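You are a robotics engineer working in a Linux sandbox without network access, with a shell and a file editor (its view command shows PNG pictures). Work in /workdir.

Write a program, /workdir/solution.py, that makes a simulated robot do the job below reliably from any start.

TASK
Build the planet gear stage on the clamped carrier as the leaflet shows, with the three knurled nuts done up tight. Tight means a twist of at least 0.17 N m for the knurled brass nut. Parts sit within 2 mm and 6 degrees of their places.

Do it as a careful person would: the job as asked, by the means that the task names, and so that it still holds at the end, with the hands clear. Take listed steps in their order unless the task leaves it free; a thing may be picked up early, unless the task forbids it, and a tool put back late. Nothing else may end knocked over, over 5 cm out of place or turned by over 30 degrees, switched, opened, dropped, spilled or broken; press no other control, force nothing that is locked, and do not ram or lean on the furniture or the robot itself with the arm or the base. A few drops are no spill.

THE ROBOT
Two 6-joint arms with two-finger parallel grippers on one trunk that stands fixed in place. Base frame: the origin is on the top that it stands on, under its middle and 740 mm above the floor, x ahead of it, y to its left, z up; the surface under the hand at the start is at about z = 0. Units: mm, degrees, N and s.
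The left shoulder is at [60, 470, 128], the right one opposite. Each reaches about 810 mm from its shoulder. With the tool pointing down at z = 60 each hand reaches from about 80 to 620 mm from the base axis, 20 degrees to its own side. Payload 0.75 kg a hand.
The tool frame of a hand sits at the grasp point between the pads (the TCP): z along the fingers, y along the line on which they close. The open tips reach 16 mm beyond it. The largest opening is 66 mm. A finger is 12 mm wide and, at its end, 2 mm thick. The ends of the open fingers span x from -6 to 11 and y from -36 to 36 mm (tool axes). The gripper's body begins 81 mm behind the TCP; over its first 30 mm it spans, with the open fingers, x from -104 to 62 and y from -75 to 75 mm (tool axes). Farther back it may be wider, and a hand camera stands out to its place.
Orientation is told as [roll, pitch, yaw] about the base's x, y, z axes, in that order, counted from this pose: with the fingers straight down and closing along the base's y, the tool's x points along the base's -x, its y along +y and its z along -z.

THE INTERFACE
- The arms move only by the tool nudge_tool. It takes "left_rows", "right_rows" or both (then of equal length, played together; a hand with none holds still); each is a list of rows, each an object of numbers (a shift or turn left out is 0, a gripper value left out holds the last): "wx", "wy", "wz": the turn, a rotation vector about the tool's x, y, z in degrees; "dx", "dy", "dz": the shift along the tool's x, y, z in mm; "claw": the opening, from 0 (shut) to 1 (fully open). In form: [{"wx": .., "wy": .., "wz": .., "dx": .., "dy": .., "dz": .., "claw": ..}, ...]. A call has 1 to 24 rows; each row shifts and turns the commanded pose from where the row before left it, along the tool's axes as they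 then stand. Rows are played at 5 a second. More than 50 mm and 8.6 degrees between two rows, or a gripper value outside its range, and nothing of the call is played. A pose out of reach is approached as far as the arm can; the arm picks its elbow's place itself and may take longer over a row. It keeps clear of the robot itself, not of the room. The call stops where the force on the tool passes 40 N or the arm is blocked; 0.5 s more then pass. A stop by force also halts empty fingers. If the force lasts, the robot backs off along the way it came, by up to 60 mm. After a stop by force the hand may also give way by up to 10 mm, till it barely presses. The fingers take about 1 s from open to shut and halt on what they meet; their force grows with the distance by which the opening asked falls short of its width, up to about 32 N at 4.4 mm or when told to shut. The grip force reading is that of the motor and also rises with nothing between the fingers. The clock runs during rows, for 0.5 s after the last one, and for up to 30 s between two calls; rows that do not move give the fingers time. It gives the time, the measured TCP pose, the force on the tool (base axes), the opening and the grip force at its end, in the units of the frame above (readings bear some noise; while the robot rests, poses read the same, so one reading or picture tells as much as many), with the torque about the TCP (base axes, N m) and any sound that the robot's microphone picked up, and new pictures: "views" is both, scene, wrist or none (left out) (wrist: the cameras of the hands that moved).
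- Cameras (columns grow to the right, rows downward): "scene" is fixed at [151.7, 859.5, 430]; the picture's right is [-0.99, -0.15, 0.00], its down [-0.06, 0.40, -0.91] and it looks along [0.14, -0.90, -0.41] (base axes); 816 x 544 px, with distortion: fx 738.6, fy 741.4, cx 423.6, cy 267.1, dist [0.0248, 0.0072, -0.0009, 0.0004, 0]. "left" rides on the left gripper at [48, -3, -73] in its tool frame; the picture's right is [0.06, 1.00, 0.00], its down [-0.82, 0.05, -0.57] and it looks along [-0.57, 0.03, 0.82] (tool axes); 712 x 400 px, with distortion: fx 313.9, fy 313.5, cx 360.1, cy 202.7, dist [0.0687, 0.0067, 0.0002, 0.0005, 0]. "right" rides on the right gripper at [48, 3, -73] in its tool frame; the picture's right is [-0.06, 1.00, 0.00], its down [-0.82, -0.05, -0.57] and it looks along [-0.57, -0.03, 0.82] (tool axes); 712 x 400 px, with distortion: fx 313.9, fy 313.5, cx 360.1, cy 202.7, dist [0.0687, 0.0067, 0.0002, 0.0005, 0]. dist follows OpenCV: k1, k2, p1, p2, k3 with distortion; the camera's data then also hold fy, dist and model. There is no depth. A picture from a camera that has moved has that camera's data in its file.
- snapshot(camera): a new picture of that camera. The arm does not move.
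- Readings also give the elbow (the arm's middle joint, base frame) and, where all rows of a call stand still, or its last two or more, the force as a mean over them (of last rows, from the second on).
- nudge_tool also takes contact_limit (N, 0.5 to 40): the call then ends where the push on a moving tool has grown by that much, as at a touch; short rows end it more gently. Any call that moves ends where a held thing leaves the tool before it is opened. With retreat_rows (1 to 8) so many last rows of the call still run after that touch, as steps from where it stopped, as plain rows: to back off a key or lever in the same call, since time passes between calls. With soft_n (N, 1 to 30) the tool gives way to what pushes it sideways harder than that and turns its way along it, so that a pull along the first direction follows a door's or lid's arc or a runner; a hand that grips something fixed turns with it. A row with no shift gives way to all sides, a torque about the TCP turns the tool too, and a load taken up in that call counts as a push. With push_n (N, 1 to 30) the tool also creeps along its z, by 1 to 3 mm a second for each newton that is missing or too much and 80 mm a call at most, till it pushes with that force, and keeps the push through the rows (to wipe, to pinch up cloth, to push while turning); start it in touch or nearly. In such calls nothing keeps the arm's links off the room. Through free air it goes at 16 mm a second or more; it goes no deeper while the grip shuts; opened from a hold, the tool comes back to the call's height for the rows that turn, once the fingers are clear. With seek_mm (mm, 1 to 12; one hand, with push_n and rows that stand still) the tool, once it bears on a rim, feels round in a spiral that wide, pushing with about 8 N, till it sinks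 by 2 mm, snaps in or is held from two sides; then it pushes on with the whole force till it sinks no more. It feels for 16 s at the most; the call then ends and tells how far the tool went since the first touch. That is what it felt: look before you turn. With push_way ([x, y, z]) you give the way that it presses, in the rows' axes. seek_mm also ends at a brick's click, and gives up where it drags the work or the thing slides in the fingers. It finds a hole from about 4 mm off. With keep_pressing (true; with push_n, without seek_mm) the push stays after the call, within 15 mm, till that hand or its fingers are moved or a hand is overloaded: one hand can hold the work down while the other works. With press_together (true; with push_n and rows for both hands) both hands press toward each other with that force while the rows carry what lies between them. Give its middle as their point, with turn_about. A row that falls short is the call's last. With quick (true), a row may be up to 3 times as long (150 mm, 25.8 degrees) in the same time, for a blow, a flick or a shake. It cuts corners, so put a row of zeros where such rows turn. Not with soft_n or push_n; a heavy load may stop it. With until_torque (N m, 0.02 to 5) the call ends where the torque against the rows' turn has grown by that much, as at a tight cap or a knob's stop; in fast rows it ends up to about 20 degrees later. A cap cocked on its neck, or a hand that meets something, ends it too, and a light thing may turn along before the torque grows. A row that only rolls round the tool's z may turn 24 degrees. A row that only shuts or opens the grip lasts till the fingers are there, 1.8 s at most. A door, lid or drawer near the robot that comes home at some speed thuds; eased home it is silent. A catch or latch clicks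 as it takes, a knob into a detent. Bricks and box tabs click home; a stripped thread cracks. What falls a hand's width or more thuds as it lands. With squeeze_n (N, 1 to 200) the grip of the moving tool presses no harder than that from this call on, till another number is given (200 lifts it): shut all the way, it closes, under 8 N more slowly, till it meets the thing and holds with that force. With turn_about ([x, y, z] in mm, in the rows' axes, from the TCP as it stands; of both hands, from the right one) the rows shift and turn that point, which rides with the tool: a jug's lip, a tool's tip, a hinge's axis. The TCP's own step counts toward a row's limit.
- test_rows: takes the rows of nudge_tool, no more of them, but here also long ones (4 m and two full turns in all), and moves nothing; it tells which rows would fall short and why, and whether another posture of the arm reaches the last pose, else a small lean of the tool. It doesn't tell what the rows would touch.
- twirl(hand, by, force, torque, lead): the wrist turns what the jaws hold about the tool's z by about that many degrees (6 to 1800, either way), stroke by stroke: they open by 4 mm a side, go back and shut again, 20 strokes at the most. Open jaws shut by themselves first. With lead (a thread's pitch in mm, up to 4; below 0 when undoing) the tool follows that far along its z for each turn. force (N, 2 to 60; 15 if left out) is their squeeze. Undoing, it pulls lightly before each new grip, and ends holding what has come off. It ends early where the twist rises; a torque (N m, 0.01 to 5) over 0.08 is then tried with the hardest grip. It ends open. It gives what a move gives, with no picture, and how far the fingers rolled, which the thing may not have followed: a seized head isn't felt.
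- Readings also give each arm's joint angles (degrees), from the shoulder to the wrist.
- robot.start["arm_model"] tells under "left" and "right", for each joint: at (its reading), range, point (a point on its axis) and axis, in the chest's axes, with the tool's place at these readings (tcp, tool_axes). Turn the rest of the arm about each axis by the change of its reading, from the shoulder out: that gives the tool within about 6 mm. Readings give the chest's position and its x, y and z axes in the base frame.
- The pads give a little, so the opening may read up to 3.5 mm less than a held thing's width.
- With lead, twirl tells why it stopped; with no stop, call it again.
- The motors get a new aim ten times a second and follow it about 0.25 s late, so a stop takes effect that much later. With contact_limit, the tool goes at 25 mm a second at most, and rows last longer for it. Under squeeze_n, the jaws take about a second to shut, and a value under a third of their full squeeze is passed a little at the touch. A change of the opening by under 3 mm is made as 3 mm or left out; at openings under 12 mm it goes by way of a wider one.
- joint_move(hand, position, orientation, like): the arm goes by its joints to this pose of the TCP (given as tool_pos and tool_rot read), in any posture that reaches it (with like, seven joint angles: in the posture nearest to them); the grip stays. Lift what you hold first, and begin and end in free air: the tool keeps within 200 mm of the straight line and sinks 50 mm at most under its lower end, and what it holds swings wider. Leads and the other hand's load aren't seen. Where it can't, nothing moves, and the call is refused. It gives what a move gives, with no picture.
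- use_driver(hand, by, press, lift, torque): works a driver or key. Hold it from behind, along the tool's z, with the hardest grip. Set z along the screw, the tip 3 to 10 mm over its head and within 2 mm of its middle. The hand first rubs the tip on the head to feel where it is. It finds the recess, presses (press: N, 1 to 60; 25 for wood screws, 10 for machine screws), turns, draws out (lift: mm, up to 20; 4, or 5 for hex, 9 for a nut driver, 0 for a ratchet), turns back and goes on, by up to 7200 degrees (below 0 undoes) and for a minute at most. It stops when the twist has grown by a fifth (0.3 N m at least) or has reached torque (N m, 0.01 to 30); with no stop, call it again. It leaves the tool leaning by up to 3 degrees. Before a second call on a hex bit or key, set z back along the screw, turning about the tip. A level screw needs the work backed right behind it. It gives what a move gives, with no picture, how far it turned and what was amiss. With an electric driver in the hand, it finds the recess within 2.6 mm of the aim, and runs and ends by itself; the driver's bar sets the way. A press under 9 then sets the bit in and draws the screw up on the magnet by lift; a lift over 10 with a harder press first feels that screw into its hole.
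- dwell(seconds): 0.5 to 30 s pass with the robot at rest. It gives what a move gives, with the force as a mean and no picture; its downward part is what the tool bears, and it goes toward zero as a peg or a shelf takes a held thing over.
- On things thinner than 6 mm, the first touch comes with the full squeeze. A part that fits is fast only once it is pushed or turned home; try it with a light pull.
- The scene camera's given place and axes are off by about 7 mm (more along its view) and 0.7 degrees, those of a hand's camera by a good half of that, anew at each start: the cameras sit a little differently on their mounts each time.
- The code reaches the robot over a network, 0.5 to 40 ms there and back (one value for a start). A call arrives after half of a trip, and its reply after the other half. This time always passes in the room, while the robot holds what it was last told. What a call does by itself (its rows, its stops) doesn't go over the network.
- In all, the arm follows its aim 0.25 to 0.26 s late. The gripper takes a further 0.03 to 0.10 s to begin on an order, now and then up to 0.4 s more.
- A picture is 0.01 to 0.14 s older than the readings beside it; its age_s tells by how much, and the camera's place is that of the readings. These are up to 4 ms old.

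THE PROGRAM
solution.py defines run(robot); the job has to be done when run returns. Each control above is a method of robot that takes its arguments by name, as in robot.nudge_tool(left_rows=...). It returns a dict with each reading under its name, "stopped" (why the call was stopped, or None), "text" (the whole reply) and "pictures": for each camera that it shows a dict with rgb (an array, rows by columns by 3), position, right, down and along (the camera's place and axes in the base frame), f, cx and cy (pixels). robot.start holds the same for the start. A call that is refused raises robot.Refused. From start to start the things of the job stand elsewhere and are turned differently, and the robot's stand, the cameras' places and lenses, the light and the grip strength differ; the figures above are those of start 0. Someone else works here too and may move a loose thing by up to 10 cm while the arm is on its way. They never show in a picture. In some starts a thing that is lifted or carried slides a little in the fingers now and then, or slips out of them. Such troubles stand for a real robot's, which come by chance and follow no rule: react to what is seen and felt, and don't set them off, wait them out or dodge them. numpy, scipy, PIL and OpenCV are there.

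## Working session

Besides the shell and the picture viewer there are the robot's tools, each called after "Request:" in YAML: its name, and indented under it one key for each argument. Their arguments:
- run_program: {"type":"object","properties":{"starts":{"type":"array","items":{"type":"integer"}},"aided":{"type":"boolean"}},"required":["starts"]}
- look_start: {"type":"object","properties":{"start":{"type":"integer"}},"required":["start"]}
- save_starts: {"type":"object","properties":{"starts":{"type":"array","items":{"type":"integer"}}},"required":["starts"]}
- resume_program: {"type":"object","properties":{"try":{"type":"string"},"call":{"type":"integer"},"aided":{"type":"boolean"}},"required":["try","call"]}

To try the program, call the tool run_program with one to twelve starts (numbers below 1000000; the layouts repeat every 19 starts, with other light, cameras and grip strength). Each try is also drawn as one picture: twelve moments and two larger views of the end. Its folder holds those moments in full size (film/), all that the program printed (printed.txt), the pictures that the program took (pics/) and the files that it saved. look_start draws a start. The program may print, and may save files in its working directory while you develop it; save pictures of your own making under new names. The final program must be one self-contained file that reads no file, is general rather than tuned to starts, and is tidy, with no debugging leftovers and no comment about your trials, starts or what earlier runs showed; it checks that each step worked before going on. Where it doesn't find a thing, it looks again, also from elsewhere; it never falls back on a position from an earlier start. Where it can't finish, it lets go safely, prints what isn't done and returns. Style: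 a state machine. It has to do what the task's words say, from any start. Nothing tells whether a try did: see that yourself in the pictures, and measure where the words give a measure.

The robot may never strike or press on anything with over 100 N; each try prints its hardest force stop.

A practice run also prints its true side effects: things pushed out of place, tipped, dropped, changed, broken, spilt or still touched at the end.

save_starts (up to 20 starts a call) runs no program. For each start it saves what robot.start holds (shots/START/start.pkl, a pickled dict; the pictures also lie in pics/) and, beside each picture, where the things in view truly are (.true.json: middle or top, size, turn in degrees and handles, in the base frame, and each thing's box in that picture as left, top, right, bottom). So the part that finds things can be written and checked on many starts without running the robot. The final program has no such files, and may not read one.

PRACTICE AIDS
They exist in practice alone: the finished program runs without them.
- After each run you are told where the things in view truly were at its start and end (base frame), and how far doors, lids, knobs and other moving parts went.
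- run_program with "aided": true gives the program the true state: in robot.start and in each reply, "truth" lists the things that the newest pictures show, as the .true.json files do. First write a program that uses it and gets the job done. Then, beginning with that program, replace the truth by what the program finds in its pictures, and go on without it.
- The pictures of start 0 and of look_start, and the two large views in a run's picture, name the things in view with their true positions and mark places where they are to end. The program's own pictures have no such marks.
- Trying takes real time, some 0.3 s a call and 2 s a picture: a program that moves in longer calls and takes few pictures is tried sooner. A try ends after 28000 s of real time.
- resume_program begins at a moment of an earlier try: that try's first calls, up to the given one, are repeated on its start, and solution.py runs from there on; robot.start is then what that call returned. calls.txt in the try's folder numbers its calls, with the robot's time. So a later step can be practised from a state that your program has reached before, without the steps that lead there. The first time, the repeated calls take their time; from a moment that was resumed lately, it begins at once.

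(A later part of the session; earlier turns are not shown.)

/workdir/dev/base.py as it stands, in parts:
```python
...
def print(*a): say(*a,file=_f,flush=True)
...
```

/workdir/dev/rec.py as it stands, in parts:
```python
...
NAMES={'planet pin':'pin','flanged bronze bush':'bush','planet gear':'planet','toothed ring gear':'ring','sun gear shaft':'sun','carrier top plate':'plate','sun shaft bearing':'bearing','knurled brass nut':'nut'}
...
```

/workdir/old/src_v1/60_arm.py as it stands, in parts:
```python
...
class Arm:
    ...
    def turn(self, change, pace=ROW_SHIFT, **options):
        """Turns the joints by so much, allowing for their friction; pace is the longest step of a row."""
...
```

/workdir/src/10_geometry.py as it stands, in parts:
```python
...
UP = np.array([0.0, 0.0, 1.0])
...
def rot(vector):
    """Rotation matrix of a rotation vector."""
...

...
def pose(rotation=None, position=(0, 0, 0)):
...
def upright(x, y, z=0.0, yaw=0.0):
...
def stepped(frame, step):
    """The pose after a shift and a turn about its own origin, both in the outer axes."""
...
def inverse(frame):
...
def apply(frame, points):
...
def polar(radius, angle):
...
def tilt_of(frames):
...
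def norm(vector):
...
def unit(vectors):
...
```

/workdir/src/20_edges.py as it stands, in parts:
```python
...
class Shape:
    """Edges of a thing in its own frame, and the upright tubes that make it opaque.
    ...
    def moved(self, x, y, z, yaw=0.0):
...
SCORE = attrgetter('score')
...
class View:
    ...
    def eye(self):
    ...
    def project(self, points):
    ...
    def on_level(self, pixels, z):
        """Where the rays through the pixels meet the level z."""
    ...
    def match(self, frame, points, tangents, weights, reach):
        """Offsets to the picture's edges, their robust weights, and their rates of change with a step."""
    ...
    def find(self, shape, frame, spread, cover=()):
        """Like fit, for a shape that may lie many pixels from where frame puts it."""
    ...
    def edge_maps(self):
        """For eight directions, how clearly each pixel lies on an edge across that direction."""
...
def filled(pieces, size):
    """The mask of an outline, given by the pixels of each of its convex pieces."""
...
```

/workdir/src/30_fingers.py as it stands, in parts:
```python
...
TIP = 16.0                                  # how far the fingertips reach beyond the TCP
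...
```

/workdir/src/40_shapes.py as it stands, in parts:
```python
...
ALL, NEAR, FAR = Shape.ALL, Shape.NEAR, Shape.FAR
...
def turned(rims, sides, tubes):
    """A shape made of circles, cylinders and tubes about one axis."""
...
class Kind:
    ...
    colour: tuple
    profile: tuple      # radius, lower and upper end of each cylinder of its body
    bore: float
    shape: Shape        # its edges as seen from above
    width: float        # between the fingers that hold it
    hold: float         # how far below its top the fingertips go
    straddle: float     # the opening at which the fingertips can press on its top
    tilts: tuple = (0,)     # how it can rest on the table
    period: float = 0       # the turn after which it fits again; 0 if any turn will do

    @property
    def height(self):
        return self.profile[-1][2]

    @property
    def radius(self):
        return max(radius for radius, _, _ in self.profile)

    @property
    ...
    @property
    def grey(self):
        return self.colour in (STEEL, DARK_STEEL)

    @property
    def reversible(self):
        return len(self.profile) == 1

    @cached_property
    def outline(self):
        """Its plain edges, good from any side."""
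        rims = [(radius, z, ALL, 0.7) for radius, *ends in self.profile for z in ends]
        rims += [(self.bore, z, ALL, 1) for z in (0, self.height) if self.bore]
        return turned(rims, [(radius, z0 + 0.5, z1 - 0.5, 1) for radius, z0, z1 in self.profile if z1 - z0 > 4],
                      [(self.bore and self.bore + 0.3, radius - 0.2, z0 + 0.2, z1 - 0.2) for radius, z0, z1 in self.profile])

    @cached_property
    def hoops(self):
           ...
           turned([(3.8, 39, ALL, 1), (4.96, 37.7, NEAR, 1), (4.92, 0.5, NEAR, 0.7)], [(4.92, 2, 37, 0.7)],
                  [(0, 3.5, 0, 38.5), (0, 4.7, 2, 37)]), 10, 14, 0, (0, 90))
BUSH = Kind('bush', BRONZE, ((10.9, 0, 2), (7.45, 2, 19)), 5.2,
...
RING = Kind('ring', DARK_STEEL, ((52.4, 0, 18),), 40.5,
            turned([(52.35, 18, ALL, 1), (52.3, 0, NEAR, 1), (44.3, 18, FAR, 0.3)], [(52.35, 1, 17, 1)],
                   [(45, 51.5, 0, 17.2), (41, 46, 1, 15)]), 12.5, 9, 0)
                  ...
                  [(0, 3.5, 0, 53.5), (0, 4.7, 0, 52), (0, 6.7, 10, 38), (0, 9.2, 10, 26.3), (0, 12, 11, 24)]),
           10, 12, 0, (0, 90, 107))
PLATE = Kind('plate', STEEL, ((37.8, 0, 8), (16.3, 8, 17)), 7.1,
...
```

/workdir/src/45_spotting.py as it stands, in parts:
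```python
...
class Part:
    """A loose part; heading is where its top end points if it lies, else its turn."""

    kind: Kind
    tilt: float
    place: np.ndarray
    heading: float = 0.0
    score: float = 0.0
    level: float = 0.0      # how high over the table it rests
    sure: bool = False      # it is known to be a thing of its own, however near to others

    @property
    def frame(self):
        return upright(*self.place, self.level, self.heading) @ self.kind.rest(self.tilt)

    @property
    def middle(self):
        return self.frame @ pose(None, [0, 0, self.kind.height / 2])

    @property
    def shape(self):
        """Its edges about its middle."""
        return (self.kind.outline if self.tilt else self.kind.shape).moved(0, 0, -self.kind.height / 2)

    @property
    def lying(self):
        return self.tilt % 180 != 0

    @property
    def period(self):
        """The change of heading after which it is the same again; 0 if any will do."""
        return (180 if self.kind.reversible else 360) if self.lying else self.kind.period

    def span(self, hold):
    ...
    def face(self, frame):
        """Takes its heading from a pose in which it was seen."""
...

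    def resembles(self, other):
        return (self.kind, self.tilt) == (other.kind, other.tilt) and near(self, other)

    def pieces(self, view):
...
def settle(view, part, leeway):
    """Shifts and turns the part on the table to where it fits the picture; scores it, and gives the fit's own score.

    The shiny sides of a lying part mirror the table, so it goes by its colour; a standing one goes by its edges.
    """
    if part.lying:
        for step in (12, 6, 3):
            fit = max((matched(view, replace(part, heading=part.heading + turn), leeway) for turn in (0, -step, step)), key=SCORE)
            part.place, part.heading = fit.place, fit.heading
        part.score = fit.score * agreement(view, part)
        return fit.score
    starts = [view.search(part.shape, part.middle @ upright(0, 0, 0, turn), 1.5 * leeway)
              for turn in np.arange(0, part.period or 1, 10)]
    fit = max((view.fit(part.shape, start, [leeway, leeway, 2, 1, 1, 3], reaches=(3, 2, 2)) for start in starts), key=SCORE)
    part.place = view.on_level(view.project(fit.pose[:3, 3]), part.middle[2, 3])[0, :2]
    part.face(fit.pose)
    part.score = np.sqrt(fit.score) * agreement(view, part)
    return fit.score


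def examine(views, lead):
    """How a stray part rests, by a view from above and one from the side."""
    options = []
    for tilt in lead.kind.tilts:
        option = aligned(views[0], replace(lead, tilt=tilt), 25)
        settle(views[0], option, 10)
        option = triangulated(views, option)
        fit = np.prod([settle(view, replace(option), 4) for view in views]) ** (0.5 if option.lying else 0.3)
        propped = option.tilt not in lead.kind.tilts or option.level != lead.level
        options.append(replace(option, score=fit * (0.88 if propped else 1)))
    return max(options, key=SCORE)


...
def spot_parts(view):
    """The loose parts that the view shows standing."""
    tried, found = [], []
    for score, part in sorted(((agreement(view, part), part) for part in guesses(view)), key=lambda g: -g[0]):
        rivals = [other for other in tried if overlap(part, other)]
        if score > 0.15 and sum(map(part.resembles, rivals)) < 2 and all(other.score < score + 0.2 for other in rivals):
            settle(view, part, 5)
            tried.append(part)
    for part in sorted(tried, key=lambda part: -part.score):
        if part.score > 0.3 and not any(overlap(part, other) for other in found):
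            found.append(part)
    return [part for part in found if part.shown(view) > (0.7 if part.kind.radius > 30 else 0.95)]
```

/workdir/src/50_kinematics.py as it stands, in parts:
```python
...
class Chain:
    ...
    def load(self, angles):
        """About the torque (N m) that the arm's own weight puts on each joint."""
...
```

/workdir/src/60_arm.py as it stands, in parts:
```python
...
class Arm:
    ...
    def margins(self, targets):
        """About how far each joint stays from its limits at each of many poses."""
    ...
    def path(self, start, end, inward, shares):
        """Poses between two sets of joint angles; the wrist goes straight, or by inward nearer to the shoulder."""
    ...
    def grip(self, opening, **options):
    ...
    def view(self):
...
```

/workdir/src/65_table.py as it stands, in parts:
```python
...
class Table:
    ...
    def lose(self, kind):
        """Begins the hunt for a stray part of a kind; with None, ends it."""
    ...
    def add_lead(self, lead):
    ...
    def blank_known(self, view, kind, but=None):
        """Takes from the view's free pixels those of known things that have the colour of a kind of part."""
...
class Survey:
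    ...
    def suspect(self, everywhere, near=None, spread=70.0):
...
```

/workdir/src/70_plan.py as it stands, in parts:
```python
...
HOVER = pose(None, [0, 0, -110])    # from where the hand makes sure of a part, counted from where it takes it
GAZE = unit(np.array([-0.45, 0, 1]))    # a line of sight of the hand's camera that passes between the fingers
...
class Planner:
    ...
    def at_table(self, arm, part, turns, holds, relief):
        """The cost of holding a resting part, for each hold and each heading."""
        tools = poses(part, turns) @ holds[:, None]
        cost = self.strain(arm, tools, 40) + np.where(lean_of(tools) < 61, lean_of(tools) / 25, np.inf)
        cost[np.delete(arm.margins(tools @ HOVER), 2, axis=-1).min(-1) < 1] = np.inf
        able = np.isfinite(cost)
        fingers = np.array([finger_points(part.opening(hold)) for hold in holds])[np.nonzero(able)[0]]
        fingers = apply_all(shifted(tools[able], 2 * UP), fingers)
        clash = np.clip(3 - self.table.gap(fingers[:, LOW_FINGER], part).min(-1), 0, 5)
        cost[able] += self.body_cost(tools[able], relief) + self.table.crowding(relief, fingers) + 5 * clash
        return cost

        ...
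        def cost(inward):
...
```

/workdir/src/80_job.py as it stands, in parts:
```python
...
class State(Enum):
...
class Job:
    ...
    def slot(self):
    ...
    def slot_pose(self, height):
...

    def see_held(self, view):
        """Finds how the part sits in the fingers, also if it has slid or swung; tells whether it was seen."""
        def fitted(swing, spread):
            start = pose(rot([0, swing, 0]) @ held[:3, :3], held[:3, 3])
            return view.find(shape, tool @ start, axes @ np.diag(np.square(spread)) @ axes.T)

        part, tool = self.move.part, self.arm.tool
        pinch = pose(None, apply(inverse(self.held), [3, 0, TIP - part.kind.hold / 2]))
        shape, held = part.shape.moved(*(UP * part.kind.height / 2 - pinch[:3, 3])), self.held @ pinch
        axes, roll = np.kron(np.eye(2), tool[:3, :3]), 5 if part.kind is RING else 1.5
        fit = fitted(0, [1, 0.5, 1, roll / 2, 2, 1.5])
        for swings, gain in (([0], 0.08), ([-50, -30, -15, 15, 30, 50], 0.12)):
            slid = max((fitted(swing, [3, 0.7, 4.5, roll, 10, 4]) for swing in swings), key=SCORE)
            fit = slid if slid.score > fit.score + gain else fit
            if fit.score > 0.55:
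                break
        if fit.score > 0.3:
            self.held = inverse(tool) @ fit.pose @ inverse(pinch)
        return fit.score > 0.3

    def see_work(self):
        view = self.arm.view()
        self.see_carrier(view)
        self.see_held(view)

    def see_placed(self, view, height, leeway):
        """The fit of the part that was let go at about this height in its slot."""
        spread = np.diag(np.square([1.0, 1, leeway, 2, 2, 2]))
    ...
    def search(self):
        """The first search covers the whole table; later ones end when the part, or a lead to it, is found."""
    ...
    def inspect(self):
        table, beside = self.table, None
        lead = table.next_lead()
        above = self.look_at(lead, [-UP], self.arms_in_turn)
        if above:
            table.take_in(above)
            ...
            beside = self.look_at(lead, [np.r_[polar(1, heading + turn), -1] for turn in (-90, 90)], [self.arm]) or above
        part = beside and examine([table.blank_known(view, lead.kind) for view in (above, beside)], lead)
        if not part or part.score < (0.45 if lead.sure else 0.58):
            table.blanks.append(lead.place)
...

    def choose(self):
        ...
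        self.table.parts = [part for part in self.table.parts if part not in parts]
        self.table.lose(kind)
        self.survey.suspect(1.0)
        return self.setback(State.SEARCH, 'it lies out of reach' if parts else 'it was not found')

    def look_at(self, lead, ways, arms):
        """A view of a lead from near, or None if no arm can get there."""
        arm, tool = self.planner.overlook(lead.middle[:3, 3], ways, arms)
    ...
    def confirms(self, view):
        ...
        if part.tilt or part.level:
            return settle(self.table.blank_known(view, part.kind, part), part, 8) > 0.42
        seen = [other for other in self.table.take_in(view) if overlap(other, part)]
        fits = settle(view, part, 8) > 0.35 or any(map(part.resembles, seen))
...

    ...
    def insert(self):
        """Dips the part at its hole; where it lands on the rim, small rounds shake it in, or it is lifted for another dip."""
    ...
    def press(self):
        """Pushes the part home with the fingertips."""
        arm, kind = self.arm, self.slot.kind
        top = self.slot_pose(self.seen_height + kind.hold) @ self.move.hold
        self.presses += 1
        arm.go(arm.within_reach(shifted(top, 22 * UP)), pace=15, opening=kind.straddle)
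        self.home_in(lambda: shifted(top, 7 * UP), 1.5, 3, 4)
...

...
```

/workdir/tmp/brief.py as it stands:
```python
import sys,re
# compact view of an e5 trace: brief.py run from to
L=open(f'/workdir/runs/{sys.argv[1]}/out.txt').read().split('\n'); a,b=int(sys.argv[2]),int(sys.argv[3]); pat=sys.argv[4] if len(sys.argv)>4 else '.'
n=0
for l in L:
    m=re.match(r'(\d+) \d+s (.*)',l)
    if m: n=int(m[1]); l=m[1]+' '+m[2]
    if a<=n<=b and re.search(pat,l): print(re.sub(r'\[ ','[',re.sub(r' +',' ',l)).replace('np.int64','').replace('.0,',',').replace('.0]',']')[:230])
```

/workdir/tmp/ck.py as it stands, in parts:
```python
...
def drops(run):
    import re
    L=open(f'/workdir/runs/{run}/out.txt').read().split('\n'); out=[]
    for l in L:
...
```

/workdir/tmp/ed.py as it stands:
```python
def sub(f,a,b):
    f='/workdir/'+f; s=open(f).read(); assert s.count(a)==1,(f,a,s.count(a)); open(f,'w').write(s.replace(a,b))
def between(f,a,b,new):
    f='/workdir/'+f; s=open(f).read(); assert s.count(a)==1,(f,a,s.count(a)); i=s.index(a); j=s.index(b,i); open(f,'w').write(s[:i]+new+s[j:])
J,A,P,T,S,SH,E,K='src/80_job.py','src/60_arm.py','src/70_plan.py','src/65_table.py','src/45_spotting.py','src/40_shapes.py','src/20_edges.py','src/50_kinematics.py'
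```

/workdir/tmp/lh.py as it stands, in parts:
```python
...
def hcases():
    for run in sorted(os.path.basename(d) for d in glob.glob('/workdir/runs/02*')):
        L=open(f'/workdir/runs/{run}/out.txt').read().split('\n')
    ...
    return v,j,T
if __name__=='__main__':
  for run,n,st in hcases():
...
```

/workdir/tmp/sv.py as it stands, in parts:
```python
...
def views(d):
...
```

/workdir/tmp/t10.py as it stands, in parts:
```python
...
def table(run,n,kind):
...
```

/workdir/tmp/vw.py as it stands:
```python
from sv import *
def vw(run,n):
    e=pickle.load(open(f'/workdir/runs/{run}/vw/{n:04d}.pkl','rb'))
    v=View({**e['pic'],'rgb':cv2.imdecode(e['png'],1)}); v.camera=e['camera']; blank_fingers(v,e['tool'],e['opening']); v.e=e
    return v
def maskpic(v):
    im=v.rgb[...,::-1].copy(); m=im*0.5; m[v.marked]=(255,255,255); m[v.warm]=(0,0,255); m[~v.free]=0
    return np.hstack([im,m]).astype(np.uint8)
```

```bash
cd /workdir && python - <<'E'
import sys; sys.path.insert(0,'tmp')
from ed import *
sub(SH,"    period: float = 0       # the turn after which it fits again; 0 if any turn will do\n","    period: float = 0       # the turn after which it fits again; 0 if any turn will do\n    chamfer: float = 0      # at both its ends\n")
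between(SH,"        rims = [(radius, z, ALL, 0.7) for radius, *ends in self.profile for z in ends]","    @cached_property\n    def hoops",'''        body = [(radius, max(z0, self.chamfer), min(z1, self.height - self.chamfer)) for radius, z0, z1 in self.profile]
        rims = [(radius, z, ALL, 0.7) for radius, *ends in body for z in ends]
        if self.bore or self.chamfer:
            rims += [(self.bore or body[0][0] - self.chamfer, z, ALL, 1) for z in (0, self.height)]
        return turned(rims, [(radius, z0 + 0.5, z1 - 0.5, 1) for radius, z0, z1 in body if z1 - z0 > 4],
                      [(self.bore and self.bore + 0.3, radius - 0.2, z0 + 0.2, z1 - 0.2) for radius, z0, z1 in body])

''')
sub(SH,"10, 14, 0, (0, 90))","10, 14, 0, (0, 90), chamfer=1.25)")
sub(SH,"10, 12, 0, (0, 90, 107))","10, 12, 0, (0, 90, 107), chamfer=1.25)")
between(J,"    def see_held(self, view):","    def see_work",'''    def see_held(self, view):
        """Finds how the part sits in the fingers, also if it has slid or swung; tells whether it was seen.

        One that was taken lying shows little more than its end, so only its slide along itself is found.
        """
        def fitted(swing, spread, turn):
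            start, axes = pose(rot([0, swing, 0]) @ held[:3, :3], held[:3, 3]), np.kron(np.eye(2), turn[:3, :3])
            return view.find(shape, tool @ start, axes @ np.diag(np.square(spread)) @ axes.T)

        part, tool = self.move.part, self.arm.tool
        pinch = pose(None, apply(inverse(self.held), [3, 0, TIP - part.kind.hold / 2]))
        shape, held = part.shape.moved(*(UP * part.kind.height / 2 - pinch[:3, 3])), self.held @ pinch
        if part.lying:
            fit = fitted(0, [1.5, 1.5, 5, 0.7, 0.7, 0.7], tool @ held)
        else:
            roll = 5 if part.kind is RING else 1.5
            fit = fitted(0, [1, 0.5, 1, roll / 2, 2, 1.5], tool)
            for swings, gain in (([0], 0.08), ([-50, -30, -15, 15, 30, 50], 0.12)):
                slid = max((fitted(swing, [3, 0.7, 4.5, roll, 10, 4], tool) for swing in swings), key=SCORE)
                fit = slid if slid.score > fit.score + gain else fit
                if fit.score > 0.55:
                    break
        if fit.score > 0.3:
            self.held = inverse(tool) @ fit.pose @ inverse(pinch)
        return fit.score > 0.3

''')
E
cd tmp; python lh.py | cut -c1-170
```

```text
0116 61 pin 90 nom  90 fit  90 true 90 along  -3.9 [-1.  1. -1.] [0.56]
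0116 180 bush 101 nom 101 fit 101 true 102 along  12.0 [-6.  6. -2.] [0.31]
0116 199 bush 101 nom 101 fit 101 true 102 along  -0.7 [ 1.  4. -3.] [0.4]
0116 237 nut 180 nom 180 fit 179 true 180 along   0.4 [ 0.  4. -1.] [0.37 0.42 0.26 0.23 0.39 0.43 0.31 0.26]
0116 251 nut 90 nom  91 fit  91 true 91 along  -3.9 [ 5.  3. -2.] [0.39]
0116 422 sun 90 nom  90 fit  91 true 90 along   1.8 [ 0.  2. -2.] [0.43]
0116 439 sun 90 nom  90 fit  90 true 90 along   0.0 [-5. 11. -2.] [0.27]
0116 453 sun 90 nom  90 fit  91 true 89 along  -0.7 [ 1.  2. -3.] [0.38]
0116 481 sun 107 nom 107 fit 107 true 108 along   0.0 [ 3.  3. -1.] [0.27]
0116 499 sun 90 nom  90 fit  90 true 90 along   0.0 [-6. 13. -2.] [0.29]
0119 51 pin 90 nom  90 fit  91 true 90 along  -0.1 [-1.  4. -1.] [0.61]
0119 66 pin 90 nom  90 fit  90 true 90 along  -1.0 [-12.  -0.  -1.] [0.71]
0119 92 pin 90 nom  90 fit  90 true 90 along  -0.8 [-2.  2. -0.] [0.49]
0119 170 nut 90 nom  89 fit  89 true 89 along   2.3 [3. 3. 1.] [0.46]
0119 219 sun 90 nom  90 fit  90 true 90 along   0.0 [ 8.  7. -2.] [0.25]
0119 248 sun 90 nom  90 fit  90 true 91 along  -4.0 [-8.  1. -5.] [0.35]
1134 396 nut 90 nom  90 fit  90 true 90 along   0.1 [ 7.  0. -2.] [0.36]
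4143 391 sun 107 nom 107 fit 107 true 112 along   0.0 [ 17. -27.  -2.] [0.24]
4143 440 sun 90 nom  90 fit  91 true 90 along   1.6 [ 0. -6. -0.] [0.47]
4143 466 sun 90 nom  90 fit  90 true 90 along  -2.2 [ 3. -3. -2.] [0.6]
4146 114 pin 90 nom  90 fit  90 true 90 along  -1.4 [-5. -3. -1.] [0.5]
4146 147 pin 90 nom  89 fit  90 true 90 along   9.9 [-4. -0. -1.] [0.61]
4146 163 pin 90 nom  90 fit  90 true 90 along   1.4 [-4. -3. -1.] [0.63]
4146 223 pin 90 nom  90 fit  89 true 90 along   0.2 [-8. -2. -1.] [0.58]
4146 240 pin 90 nom  90 fit  90 true 90 along   0.4 [-5.  1. -3.] [0.5]
4147 66 pin 90 nom  90 fit  89 true 89 along  10.6 [-2.  4. -3.] [0.39]
4147 83 pin 90 nom  90 fit  90 true 90 along  15.7 [ 5.  1. -2.] [0.58]
4147 104 pin 90 nom  90 fit  90 true 90 along  13.5 [ 4.  2. -1.] [0.62]
4147 121 pin 90 nom  90 fit  90 true 90 along  12.6 [ 4.  1. -1.] [0.6]
4147 138 pin 90 nom  90 fit  90 true 90 along  11.2 [ 4.  2. -1.] [0.6]
4147 155 pin 90 nom  90 fit  90 true 90 along  14.6 [ 4.  2. -1.] [0.64]
4147 171 pin 90 nom  90 fit  90 true 90 along  15.9 [ 4.  2. -2.] [0.69]
4147 188 pin 90 nom  90 fit  90 true 90 along   7.4 [ 5.  2. -1.] [0.62]
```

```bash
cd /workdir && python - <<'E'
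import sys; sys.path.insert(0,'tmp')
from ed import *
sub(S,'''        options.append(replace(option, score=fit * (0.88 if propped else 1)))
    return max(options, key=SCORE)
''','''        options.append(replace(option, score=fit * (0.88 if propped else 1) * glint(views[0], option)))
    return max(options, key=SCORE)


def glint(view, part):
    """How streaked the part's place is: about 1 on a small steel part, and much less on paper or plastic of its grey."""
    body = cv2.erode(filled(part.pieces(view), view.free.shape).astype(np.uint8), np.ones((3, 3))) > 0
    if not (part.kind.grey and (body & view.free).any()) or part.kind.broad:
        return 1.0
    return min(view.edge_maps.max(0)[body & view.free].mean() / 0.65, 1.2)
''')
sub(SH,'''    @property
    def reversible(self):''','''    @property
    def broad(self):
        return self.radius > 30

    @property
    def reversible(self):''')
sub(S,"(0.7 if part.kind.radius > 30 else 0.95)","(0.7 if part.kind.broad else 0.95)")
sub(J,"(0.45 if lead.sure else 0.58)","(0.45 if lead.sure else 0.6)")
sub(P,"        cost[np.delete(arm.margins(tools @ HOVER)","        cost += 2 * part.lying * ((tools[..., :3, :3] @ GAZE)[..., 2] > -0.6)\n        cost[np.delete(arm.margins(tools @ HOVER)")
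sub(P,'''"""The cost of holding a resting part, for each hold and each heading."""''','''"""The cost of holding a resting part, for each hold and each heading; a lying one is best seen from above."""''')
E
ls runs/024_start145/ov | awk -F_ '$1>=190 && $1<=200' | tr '\n' ' '; ls runs/024_start145/vw | awk -F. '$1>=190 && $1<=232' | tr '\n' ' '; python tmp/brief.py 024_start145 188 232 'leads|STATE|EXAM' | cut -c1-220; rm -f tmp/a.png; cd tmp; python - <<'E'
from ck import *
ims=[vw('024_start145',n).rgb[...,::-1] for n in (193,194,196,198) if os.path.exists(f'/workdir/runs/024_start145/vw/{n:04d}.pkl')]
while len(ims)<4: ims.append(ims[0]*0)
cv2.imwrite('a.png',np.vstack([np.hstack(ims[:2]),np.hstack(ims[2:])]).astype(np.uint8))
E
```

```text
0190_held.jpg 0198_side.jpg 0198_top.jpg 0195.pkl 0196.pkl 0198.pkl 0200.pkl 0202.pkl 0204.pkl 0207.pkl 0209.pkl 0211.pkl 0213.pkl 0216.pkl 0218.pkl 0219.pkl 0220.pkl 0221.pkl 0222.pkl 0223.pkl 0224.pkl 0225.pkl 0226.pkl 0227.pkl 0230.pkl 190 STATE CARRY 9
191 STATE LOST 9
193 STATE SEARCH 9
195 leads [(0.18, [416, 61], 0.0), (0.18, [220, -140], 0.0)]
195 STATE INSPECT 9
196 leads [(0.18, [416, 61], 0.0), (0.2, [208, -76], 0.0), (0.18, [182, -54], 0.0)]
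198 EXAMINED ring 0 heading 0 [189.2 -109.7 9. ] level 0.0 score 0.49 truly [([187, -107, 22], 14, -14.0)]
198 STATE SEARCH 9
198 STATE INSPECT 9
200 leads [(0.18, [416, 61], 0.0), (0.18, [182, -54], 0.0), (0.24, [208, -72], 0.0), (0.16, [144, -102], 0.0)]
202 EXAMINED ring 0 heading 0 [243.5 -97.6 23.1] level 14.1 score 0.26 truly [([187, -107, 22], 14, -14.0)]
202 STATE SEARCH 9
202 STATE INSPECT 9
204 leads [(0.18, [416, 61], 0.0), (0.16, [144, -102], 0.0)]
207 EXAMINED ring 0 heading 0 [193.2 -93.3 9. ] level 0.0 score 0.36 truly [([187, -107, 22], 14, -14.0)]
207 STATE SEARCH 9
207 STATE INSPECT 9
209 leads [(0.16, [144, -102], 0.0)]
211 EXAMINED ring 0 heading 0 [455.1 49.2 22.3] level 13.3 score 0.24 truly [([187, -107, 22], 14, -14.0)]
211 STATE SEARCH 9
211 STATE INSPECT 9
213 leads [(0.18, [157, -84], 0.0)]
216 EXAMINED ring 0 heading 0 [188.9 -107.6 9. ] level 0.0 score 0.52 truly [([187, -107, 22], 14, -14.0)]
216 STATE SEARCH 9
218 leads []
219 leads []
220 leads []
221 leads []
222 leads [(0.52, [253, -145], 10.0)]
222 STATE INSPECT 9
223 leads [(0.22, [232, -6], 10.0)]
224 EXAMINED ring 0 heading 0 [248.1 -120.1 30. ] level 21.0 score 0.29 truly [([187, -107, 22], 14, -14.0)]
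224 STATE SEARCH 9
224 STATE INSPECT 9
225 leads [(0.63, [160, -120], 0.0)]
226 EXAMINED ring 0 heading 0 [244.3 -40.6 9. ] level 0.0 score 0.25 truly [([187, -107, 22], 14, -14.0)]
226 STATE SEARCH 9
226 STATE INSPECT 9
227 leads []
230 EXAMINED ring 0 heading 0 [188.9 -107.2 9. ] level 0.0 score 0.42 truly [([187, -107, 22], 14, -14.0)]
230 STATE SEARCH 9
```

```bash
cd /workdir/tmp; rm -f a.png; python - <<'E'
from ck import *
ims=[vw('024_start145',n).rgb[...,::-1] for n in (195,196,198,216)]
cv2.imwrite('a.png',np.vstack([np.hstack(ims[:2]),np.hstack(ims[2:])]).astype(np.uint8))
E
cat > rc.py <<'E'
from ck import *
import re
# all ring and plate sightings with a tilt
for run in sorted(os.path.basename(d) for d in glob.glob('/workdir/runs/0[12]*')):
    S={}
    for f in sorted(glob.glob(f'/workdir/runs/{run}/vw/*.pkl')):
        for t in pickle.load(open(f,'rb'))['truth'] or []:
            k=NAMES.get(t['name'])
            if k in('ring','plate') and 4<t.get('tilt',0)<176 and t['foot_top_z'][0]<70: S.setdefault((k,tuple(np.round(np.array(t['centre'])/5)*5),t['tilt'],tuple(t['foot_top_z'])),[]).append(int(f[-8:-4]))
    for k,v in S.items(): print(run,k[0],np.array(k[1]),k[2],k[3],len(v),v[:4])
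E
python rc.py
```

```text
020_start116 plate [ 260. -170.   25.] 30 (-8.0, 61.0) 104 [680, 681, 682, 683]
020_start119 plate [280.  35.  70.] 13 (49.0, 90.0) 56 [463, 465, 467, 468]
024_start145 ring [ 185. -105.   20.] 14 (-5.0, 49.0) 186 [195, 196, 198, 200]
```

View /workdir/tmp/a.png

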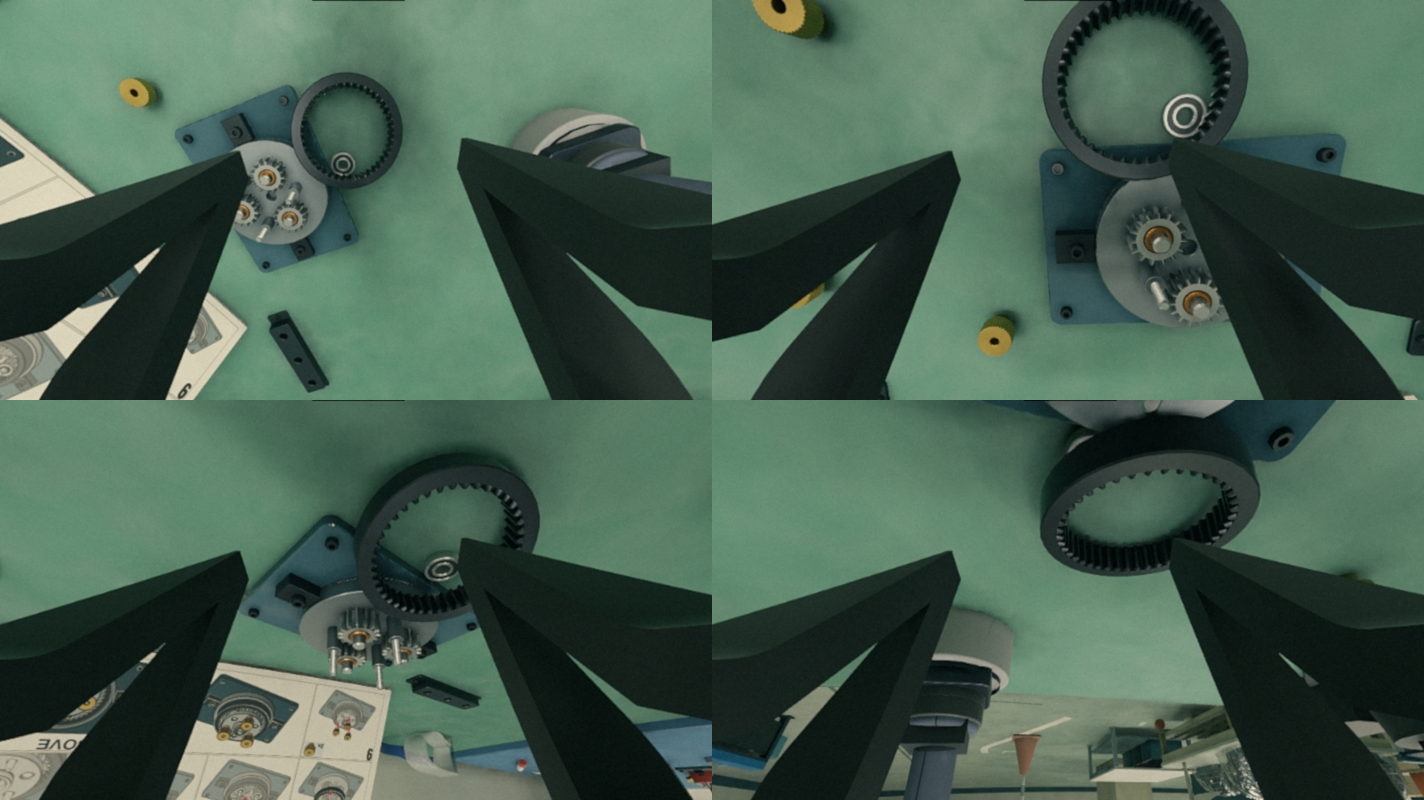

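```bash
cd /workdir && sed -n 1,45p src/10_geometry.py | grep -A6 -E "def (unit|stepped|tilt_of|polar)"; grep -A3 -E "def (tilt_of|lean_of)" src/10_geometry.py; python - <<'E'
import sys; sys.path.insert(0,'tmp')
from ed import *
between(S,"    sure: bool = False      # it is known to be a thing of its own, however near to others","    @property\n    def shape",'''    sure: bool = False      # it is known to be a thing of its own, however near to others
    cant: tuple = (0, 0)    # the turn about x and y by which a broad part is propped askew

    @property
    def middle(self):
        rest = self.kind.rest(self.tilt) @ pose(None, UP * self.kind.height / 2)
        return stepped(upright(*self.place, self.level, self.heading) @ rest, np.r_[0, 0, 0, self.cant, 0])

    @property
    def frame(self):
        return self.middle @ pose(None, -UP * self.kind.height / 2)

    @property
    def perched(self):
        return self.kind.broad and self.level != 0

''')
sub(S,'''    def resembles(self, other):''','''    def perch(self, middle):
        """Takes its place, level, cant and heading from a pose in which it was seen."""
        self.place, self.level = middle[:2, 3], middle[2, 3] - self.kind.height / 2
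        self.cant = tilt_of(middle) * unit(np.cross(UP, middle[:3, 2]))[:2]
        self.face(stepped(middle, np.r_[0, 0, 0, -self.cant, 0]))

    def resembles(self, other):''')
sub(S,'''    fit = max((view.fit(part.shape, start, [leeway, leeway, 2, 1, 1, 3], reaches=(3, 2, 2)) for start in starts), key=SCORE)
    part.place = view.on_level(view.project(fit.pose[:3, 3]), part.middle[2, 3])[0, :2]
    part.face(fit.pose)
''','''    fit = max((view.fit(part.shape, start, [leeway, leeway, 2, 1, 1, 3], reaches=(3, 2, 2)) for start in starts), key=SCORE)
    if part.perched:
        fit = max(fit, view.find(part.shape, fit.pose, np.diag(np.square([4, 4, 4, 3, 3, 3]))), key=SCORE)
        part.perch(fit.pose)
    else:
        part.place = view.on_level(view.project(fit.pose[:3, 3]), part.middle[2, 3])[0, :2]
        part.face(fit.pose)
''')
sub(S,'''def glint(view, part):''','''def examine_broad(views, lead):
    """The same for the ring or the plate, which may have come down askew on other things."""
    shape, part = lead.kind.outline.moved(0, 0, -lead.kind.height / 2), replace(lead)
    cants = [(0, 0)] + [polar(by, way) for by in (15, 30) for way in range(0, 360, 60)]
    starts = [views[0].search(shape, replace(lead, level=level, cant=cant).middle, 60) for level in (5, 30, 55) for cant in cants]
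    fits = sorted((views[0].fit(shape, start, [20, 20, 20, 12, 12, 1], reaches=(9, 6, 4, 3, 2)) for start in starts), key=SCORE)
    pairs = [(fit, views[1].find(shape, fit.pose, np.diag(np.square([2.5, 2.5, 2.5, 4, 4, 1])))) for fit in fits[-10:]]
    above, beside = max(pairs, key=lambda pair: pair[0].score * pair[1].score)
    part.perch(beside.pose)
    if norm(part.cant) < 4 and part.level < 6:
        part.level, part.cant = 0.0, (0, 0)
    fit = np.prod([settle(view, part, 3) for view in views[::-1]]) ** 0.5
    return replace(part, score=fit * (norm(above.pose[:3, 3] - beside.pose[:3, 3]) < 9) * (norm(part.cant) < 45))


def glint(view, part):''')
sub(S," if not (part.kind.grey and (body & view.free).any()) or part.kind.broad:"," if not (part.kind.grey and (body & view.free).any()):")
sub(SH,'''        """Its plain edges, good from any side."""
''','''        """Its plain edges: good from any side or, for a broad part, at any turn."""
        if self.broad:
            return Shape([rim for rim in self.shape.rims if not any(rim[:2])], self.shape.sides, (), self.shape.tubes)
''')
sub(J,'''        part = beside and examine([table.blank_known(view, lead.kind) for view in (above, beside)], lead)
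''','''        if beside and lead.kind.broad:
            part = examine_broad([above, beside], lead)
        else:
            part = beside and examine([table.blank_known(view, lead.kind) for view in (above, beside)], lead)
''')
sub(J,'''        if part.lying:
            return settle(self.table.blank_known(view, part.kind, part), part, 4) > 0.4
''','''        if part.lying or part.perched:
            return self.settles(view, 4)
''')
sub(J,'''            return settle(self.table.blank_known(view, part.kind, part), part, 8) > 0.42
''','''            return self.settles(view, 8)
''')
sub(J,'''    def see_held(self, view):''','''    def settles(self, view, leeway):
        """The same for a part that has fallen over or lies on other things."""
        part = self.move.part
        return settle(view if part.perched else self.table.blank_known(view, part.kind, part), part, leeway) > 0.4

    def see_held(self, view):''')
sub(J,'''        arm, kind = self.arm, self.slot.kind
        if self.held is not None:
            arm.grip(0)''','''        arm, kind = self.arm, self.slot.kind
        place = (self.slot_pose(0) if self.held is None else arm.tool @ self.held)[:2, 3]
        if self.held is not None:
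            arm.grip(0)''')
sub(J,'''        self.table.lose(kind)
        self.survey.suspect(0.3, arm.tool[:3, 3])
        return State.SEARCH
''','''        self.table.lose(kind)
        if kind.broad:
            self.table.add_lead(Part(kind, 0, place, score=1.0))
        self.survey.suspect(0.3, place)
        return State.SEARCH
''')
E
cd tmp; cat > eb.py <<'E'
from ck import *
import re,time
def cases():
    for run in sorted(os.path.basename(d) for d in glob.glob('/workdir/runs/02*')):
        if not os.path.exists(f'/workdir/runs/{run}/vw'): continue
        fs=sorted(int(f[-8:-4]) for f in glob.glob(f'/workdir/runs/{run}/vw/*.pkl'))
        for l in open(f'/workdir/runs/{run}/out.txt'):
            m=re.match(r'(\d+) \d+s   EXAMINED (ring|plate)',l)
            if m: n=int(m[1]); yield run,fs[fs.index(n)-1],n,m[2]
def leadof(V,k):
    v=V[0]; d=v.e['tool'][:3,:3]@GAZE; p=v.eye+200*d; return Part(k,0,p[:2])
if __name__=='__main__':
  for i,(run,a,b,name) in enumerate(cases()):
    if i%2!=int(sys.argv[1]): continue
    V=[vw(run,a),vw(run,b)]; lead=leadof(V,K[name]); t0=time.time(); p=examine_broad(V,lead)
    T=[x for v in V for x in v.e['truth'] if NAMES.get(x['name'])==name and norm(x['centre'][:2]-lead.place)<75]
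    print(name,'T' if T else 'F','%.2f'%p.score,'cant %.0f l%.0f'%(norm(p.cant),p.level),run[2]+run[-3:],b,'%s t%d d%.0f'%((p.middle[:3,3]-T[0]['centre']).round(),T[0]['tilt'],norm(T[0]['centre'][:2]-lead.place)) if T else p.place.round(),'%.0fs'%(time.time()-t0),flush=True)
E
(OMP_NUM_THREADS=1 timeout 560 python eb.py 0 > ex0.txt 2>&1 &  OMP_NUM_THREADS=1 timeout 560 python eb.py 1 > ex1.txt 2>&1; wait); sort ex0.txt ex1.txt > eb.txt; wc -l eb.txt; awk '$2!="F" || $3>0.3' eb.txt | cut -c1-90
```

```text
def stepped(frame, step):
    """The pose after a shift and a turn about its own origin, both in the outer axes."""
    return pose(rot(step[3:]) @ frame[:3, :3], frame[:3, 3] + step[:3])


def tilt_of(frames):
    return np.degrees(np.arccos(np.clip(frames[..., 2, 2], -1, 1)))


def lean_of(tools):
    return 180 - tilt_of(tools)


114 eb.txt
plate F 0.35 cant 12 l97 0116 700 [20. 53.] 4s
plate F 0.44 cant 13 l91 0116 827 [17. 91.] 4s
plate F 0.69 cant 36 l-13 0116 777 [ 666. -206.] 4s
plate F 0.80 cant 35 l-26 0116 718 [618. 173.] 4s
plate F 0.80 cant 39 l-13 0119 499 [696. 232.] 3s
plate F 0.80 cant 44 l-15 0116 731 [618. 191.] 4s
plate F 0.81 cant 38 l-14 0119 515 [694. 230.] 3s
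plate T 0.00 cant 14 l67 0119 521 [ 5. 10.  6.] t13 d75 4s
plate T 0.00 cant 9 l38 0116 783 [-20. 137.  19.] t30 d74 4s
plate T 0.26 cant 17 l46 0116 748 [-13. 123.  28.] t30 d73 4s
plate T 0.56 cant 13 l58 0119 467 [ 1.  3. -3.] t13 d69 5s
plate T 0.57 cant 30 l16 0116 682 [-0.  2. -2.] t30 d9 5s
plate T 0.57 cant 30 l17 0116 787 [-1.  2. -2.] t30 d23 5s
plate T 0.58 cant 30 l20 0116 754 [-1. -0.  1.] t30 d16 5s
plate T 0.59 cant 13 l59 0119 505 [ 1.  1. -2.] t13 d55 4s
plate T 0.59 cant 30 l17 0116 812 [-0.  2. -2.] t30 d24 4s
plate T 0.61 cant 13 l59 0119 529 [ 1.  1. -1.] t13 d52 5s
plate T 0.62 cant 30 l17 0116 765 [-0.  2. -2.] t30 d29 5s
plate T 0.63 cant 13 l57 0119 531 [ 0.  2. -3.] t13 d59 3s
plate T 0.64 cant 13 l59 0119 503 [-1.  1. -1.] t13 d63 4s
plate T 0.66 cant 14 l58 0119 527 [ 0.  1. -3.] t13 d63 3s
ring F 0.42 cant 4 l16 4145 412 [283. -71.] 3s
ring F 0.50 cant 2 l20 4145 343 [282. -70.] 3s
ring F 0.53 cant 16 l5 4145 224 [ 190. -107.] 2s
ring T 0.62 cant 15 l11 4145 422 [ 2. -1. -2.] t14 d55 2s
ring T 0.64 cant 16 l10 4145 198 [ 3. -1. -3.] t14 d47 3s
ring T 0.65 cant 14 l11 4145 202 [ 3. -1. -2.] t14 d40 2s
ring T 0.65 cant 14 l12 4145 207 [ 2. -0. -1.] t14 d56 3s
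ring T 0.66 cant 16 l11 4145 330 [ 2. -1. -2.] t14 d48 4s
ring T 0.67 cant 13 l11 4145 216 [ 2. -1. -2.] t14 d41 3s
ring T 0.67 cant 14 l11 4145 335 [ 2.  0. -2.] t14 d55 3s
ring T 0.67 cant 14 l11 4145 428 [ 3. -1. -2.] t14 d51 2s
ring T 0.68 cant 14 l10 4145 357 [ 3. -2. -3.] t14 d52 3s
ring T 0.69 cant 13 l11 4145 416 [ 2. -2. -2.] t14 d27 4s
ring T 0.70 cant 13 l11 4145 347 [ 2. -1. -2.] t14 d25 3s
ring T 0.72 cant 14 l11 4145 230 [ 2. -2. -2.] t14 d28 3s
ring T 0.72 cant 16 l11 4145 352 [ 2. -0. -2.] t14 d58 3s
```

```bash
cd /workdir; ls; ls src; wc -l src/*; cat mk.sh; cat tmp/ed.py
```

```text
dev
mk.sh
old
pics
runs
shots
solution.py
src
start0
tmp
00_head.py
10_geometry.py
20_edges.py
30_fingers.py
40_shapes.py
45_spotting.py
50_kinematics.py
60_arm.py
65_table.py
70_plan.py
80_job.py
    12 src/00_head.py
    99 src/10_geometry.py
   301 src/20_edges.py
    61 src/30_fingers.py
   175 src/40_shapes.py
   253 src/45_spotting.py
   150 src/50_kinematics.py
   249 src/60_arm.py
   238 src/65_table.py
   226 src/70_plan.py
   683 src/80_job.py
  2447 total
#!/bin/sh
# usage: mk.sh devfile...  (dev build) 
cd /workdir && cat src/[0-9]*.py "$@" > solution.py && python -c "import ast;ast.parse(open('solution.py').read())"
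def sub(f,a,b):
    f='/workdir/'+f; s=open(f).read(); assert s.count(a)==1,(f,a,s.count(a)); open(f,'w').write(s.replace(a,b))
def between(f,a,b,new):
    f='/workdir/'+f; s=open(f).read(); assert s.count(a)==1,(f,a,s.count(a)); i=s.index(a); j=s.index(b,i); open(f,'w').write(s[:i]+new+s[j:])
J,A,P,T,S,SH,E,K='src/80_job.py','src/60_arm.py','src/70_plan.py','src/65_table.py','src/45_spotting.py','src/40_shapes.py','src/20_edges.py','src/50_kinematics.py'
```

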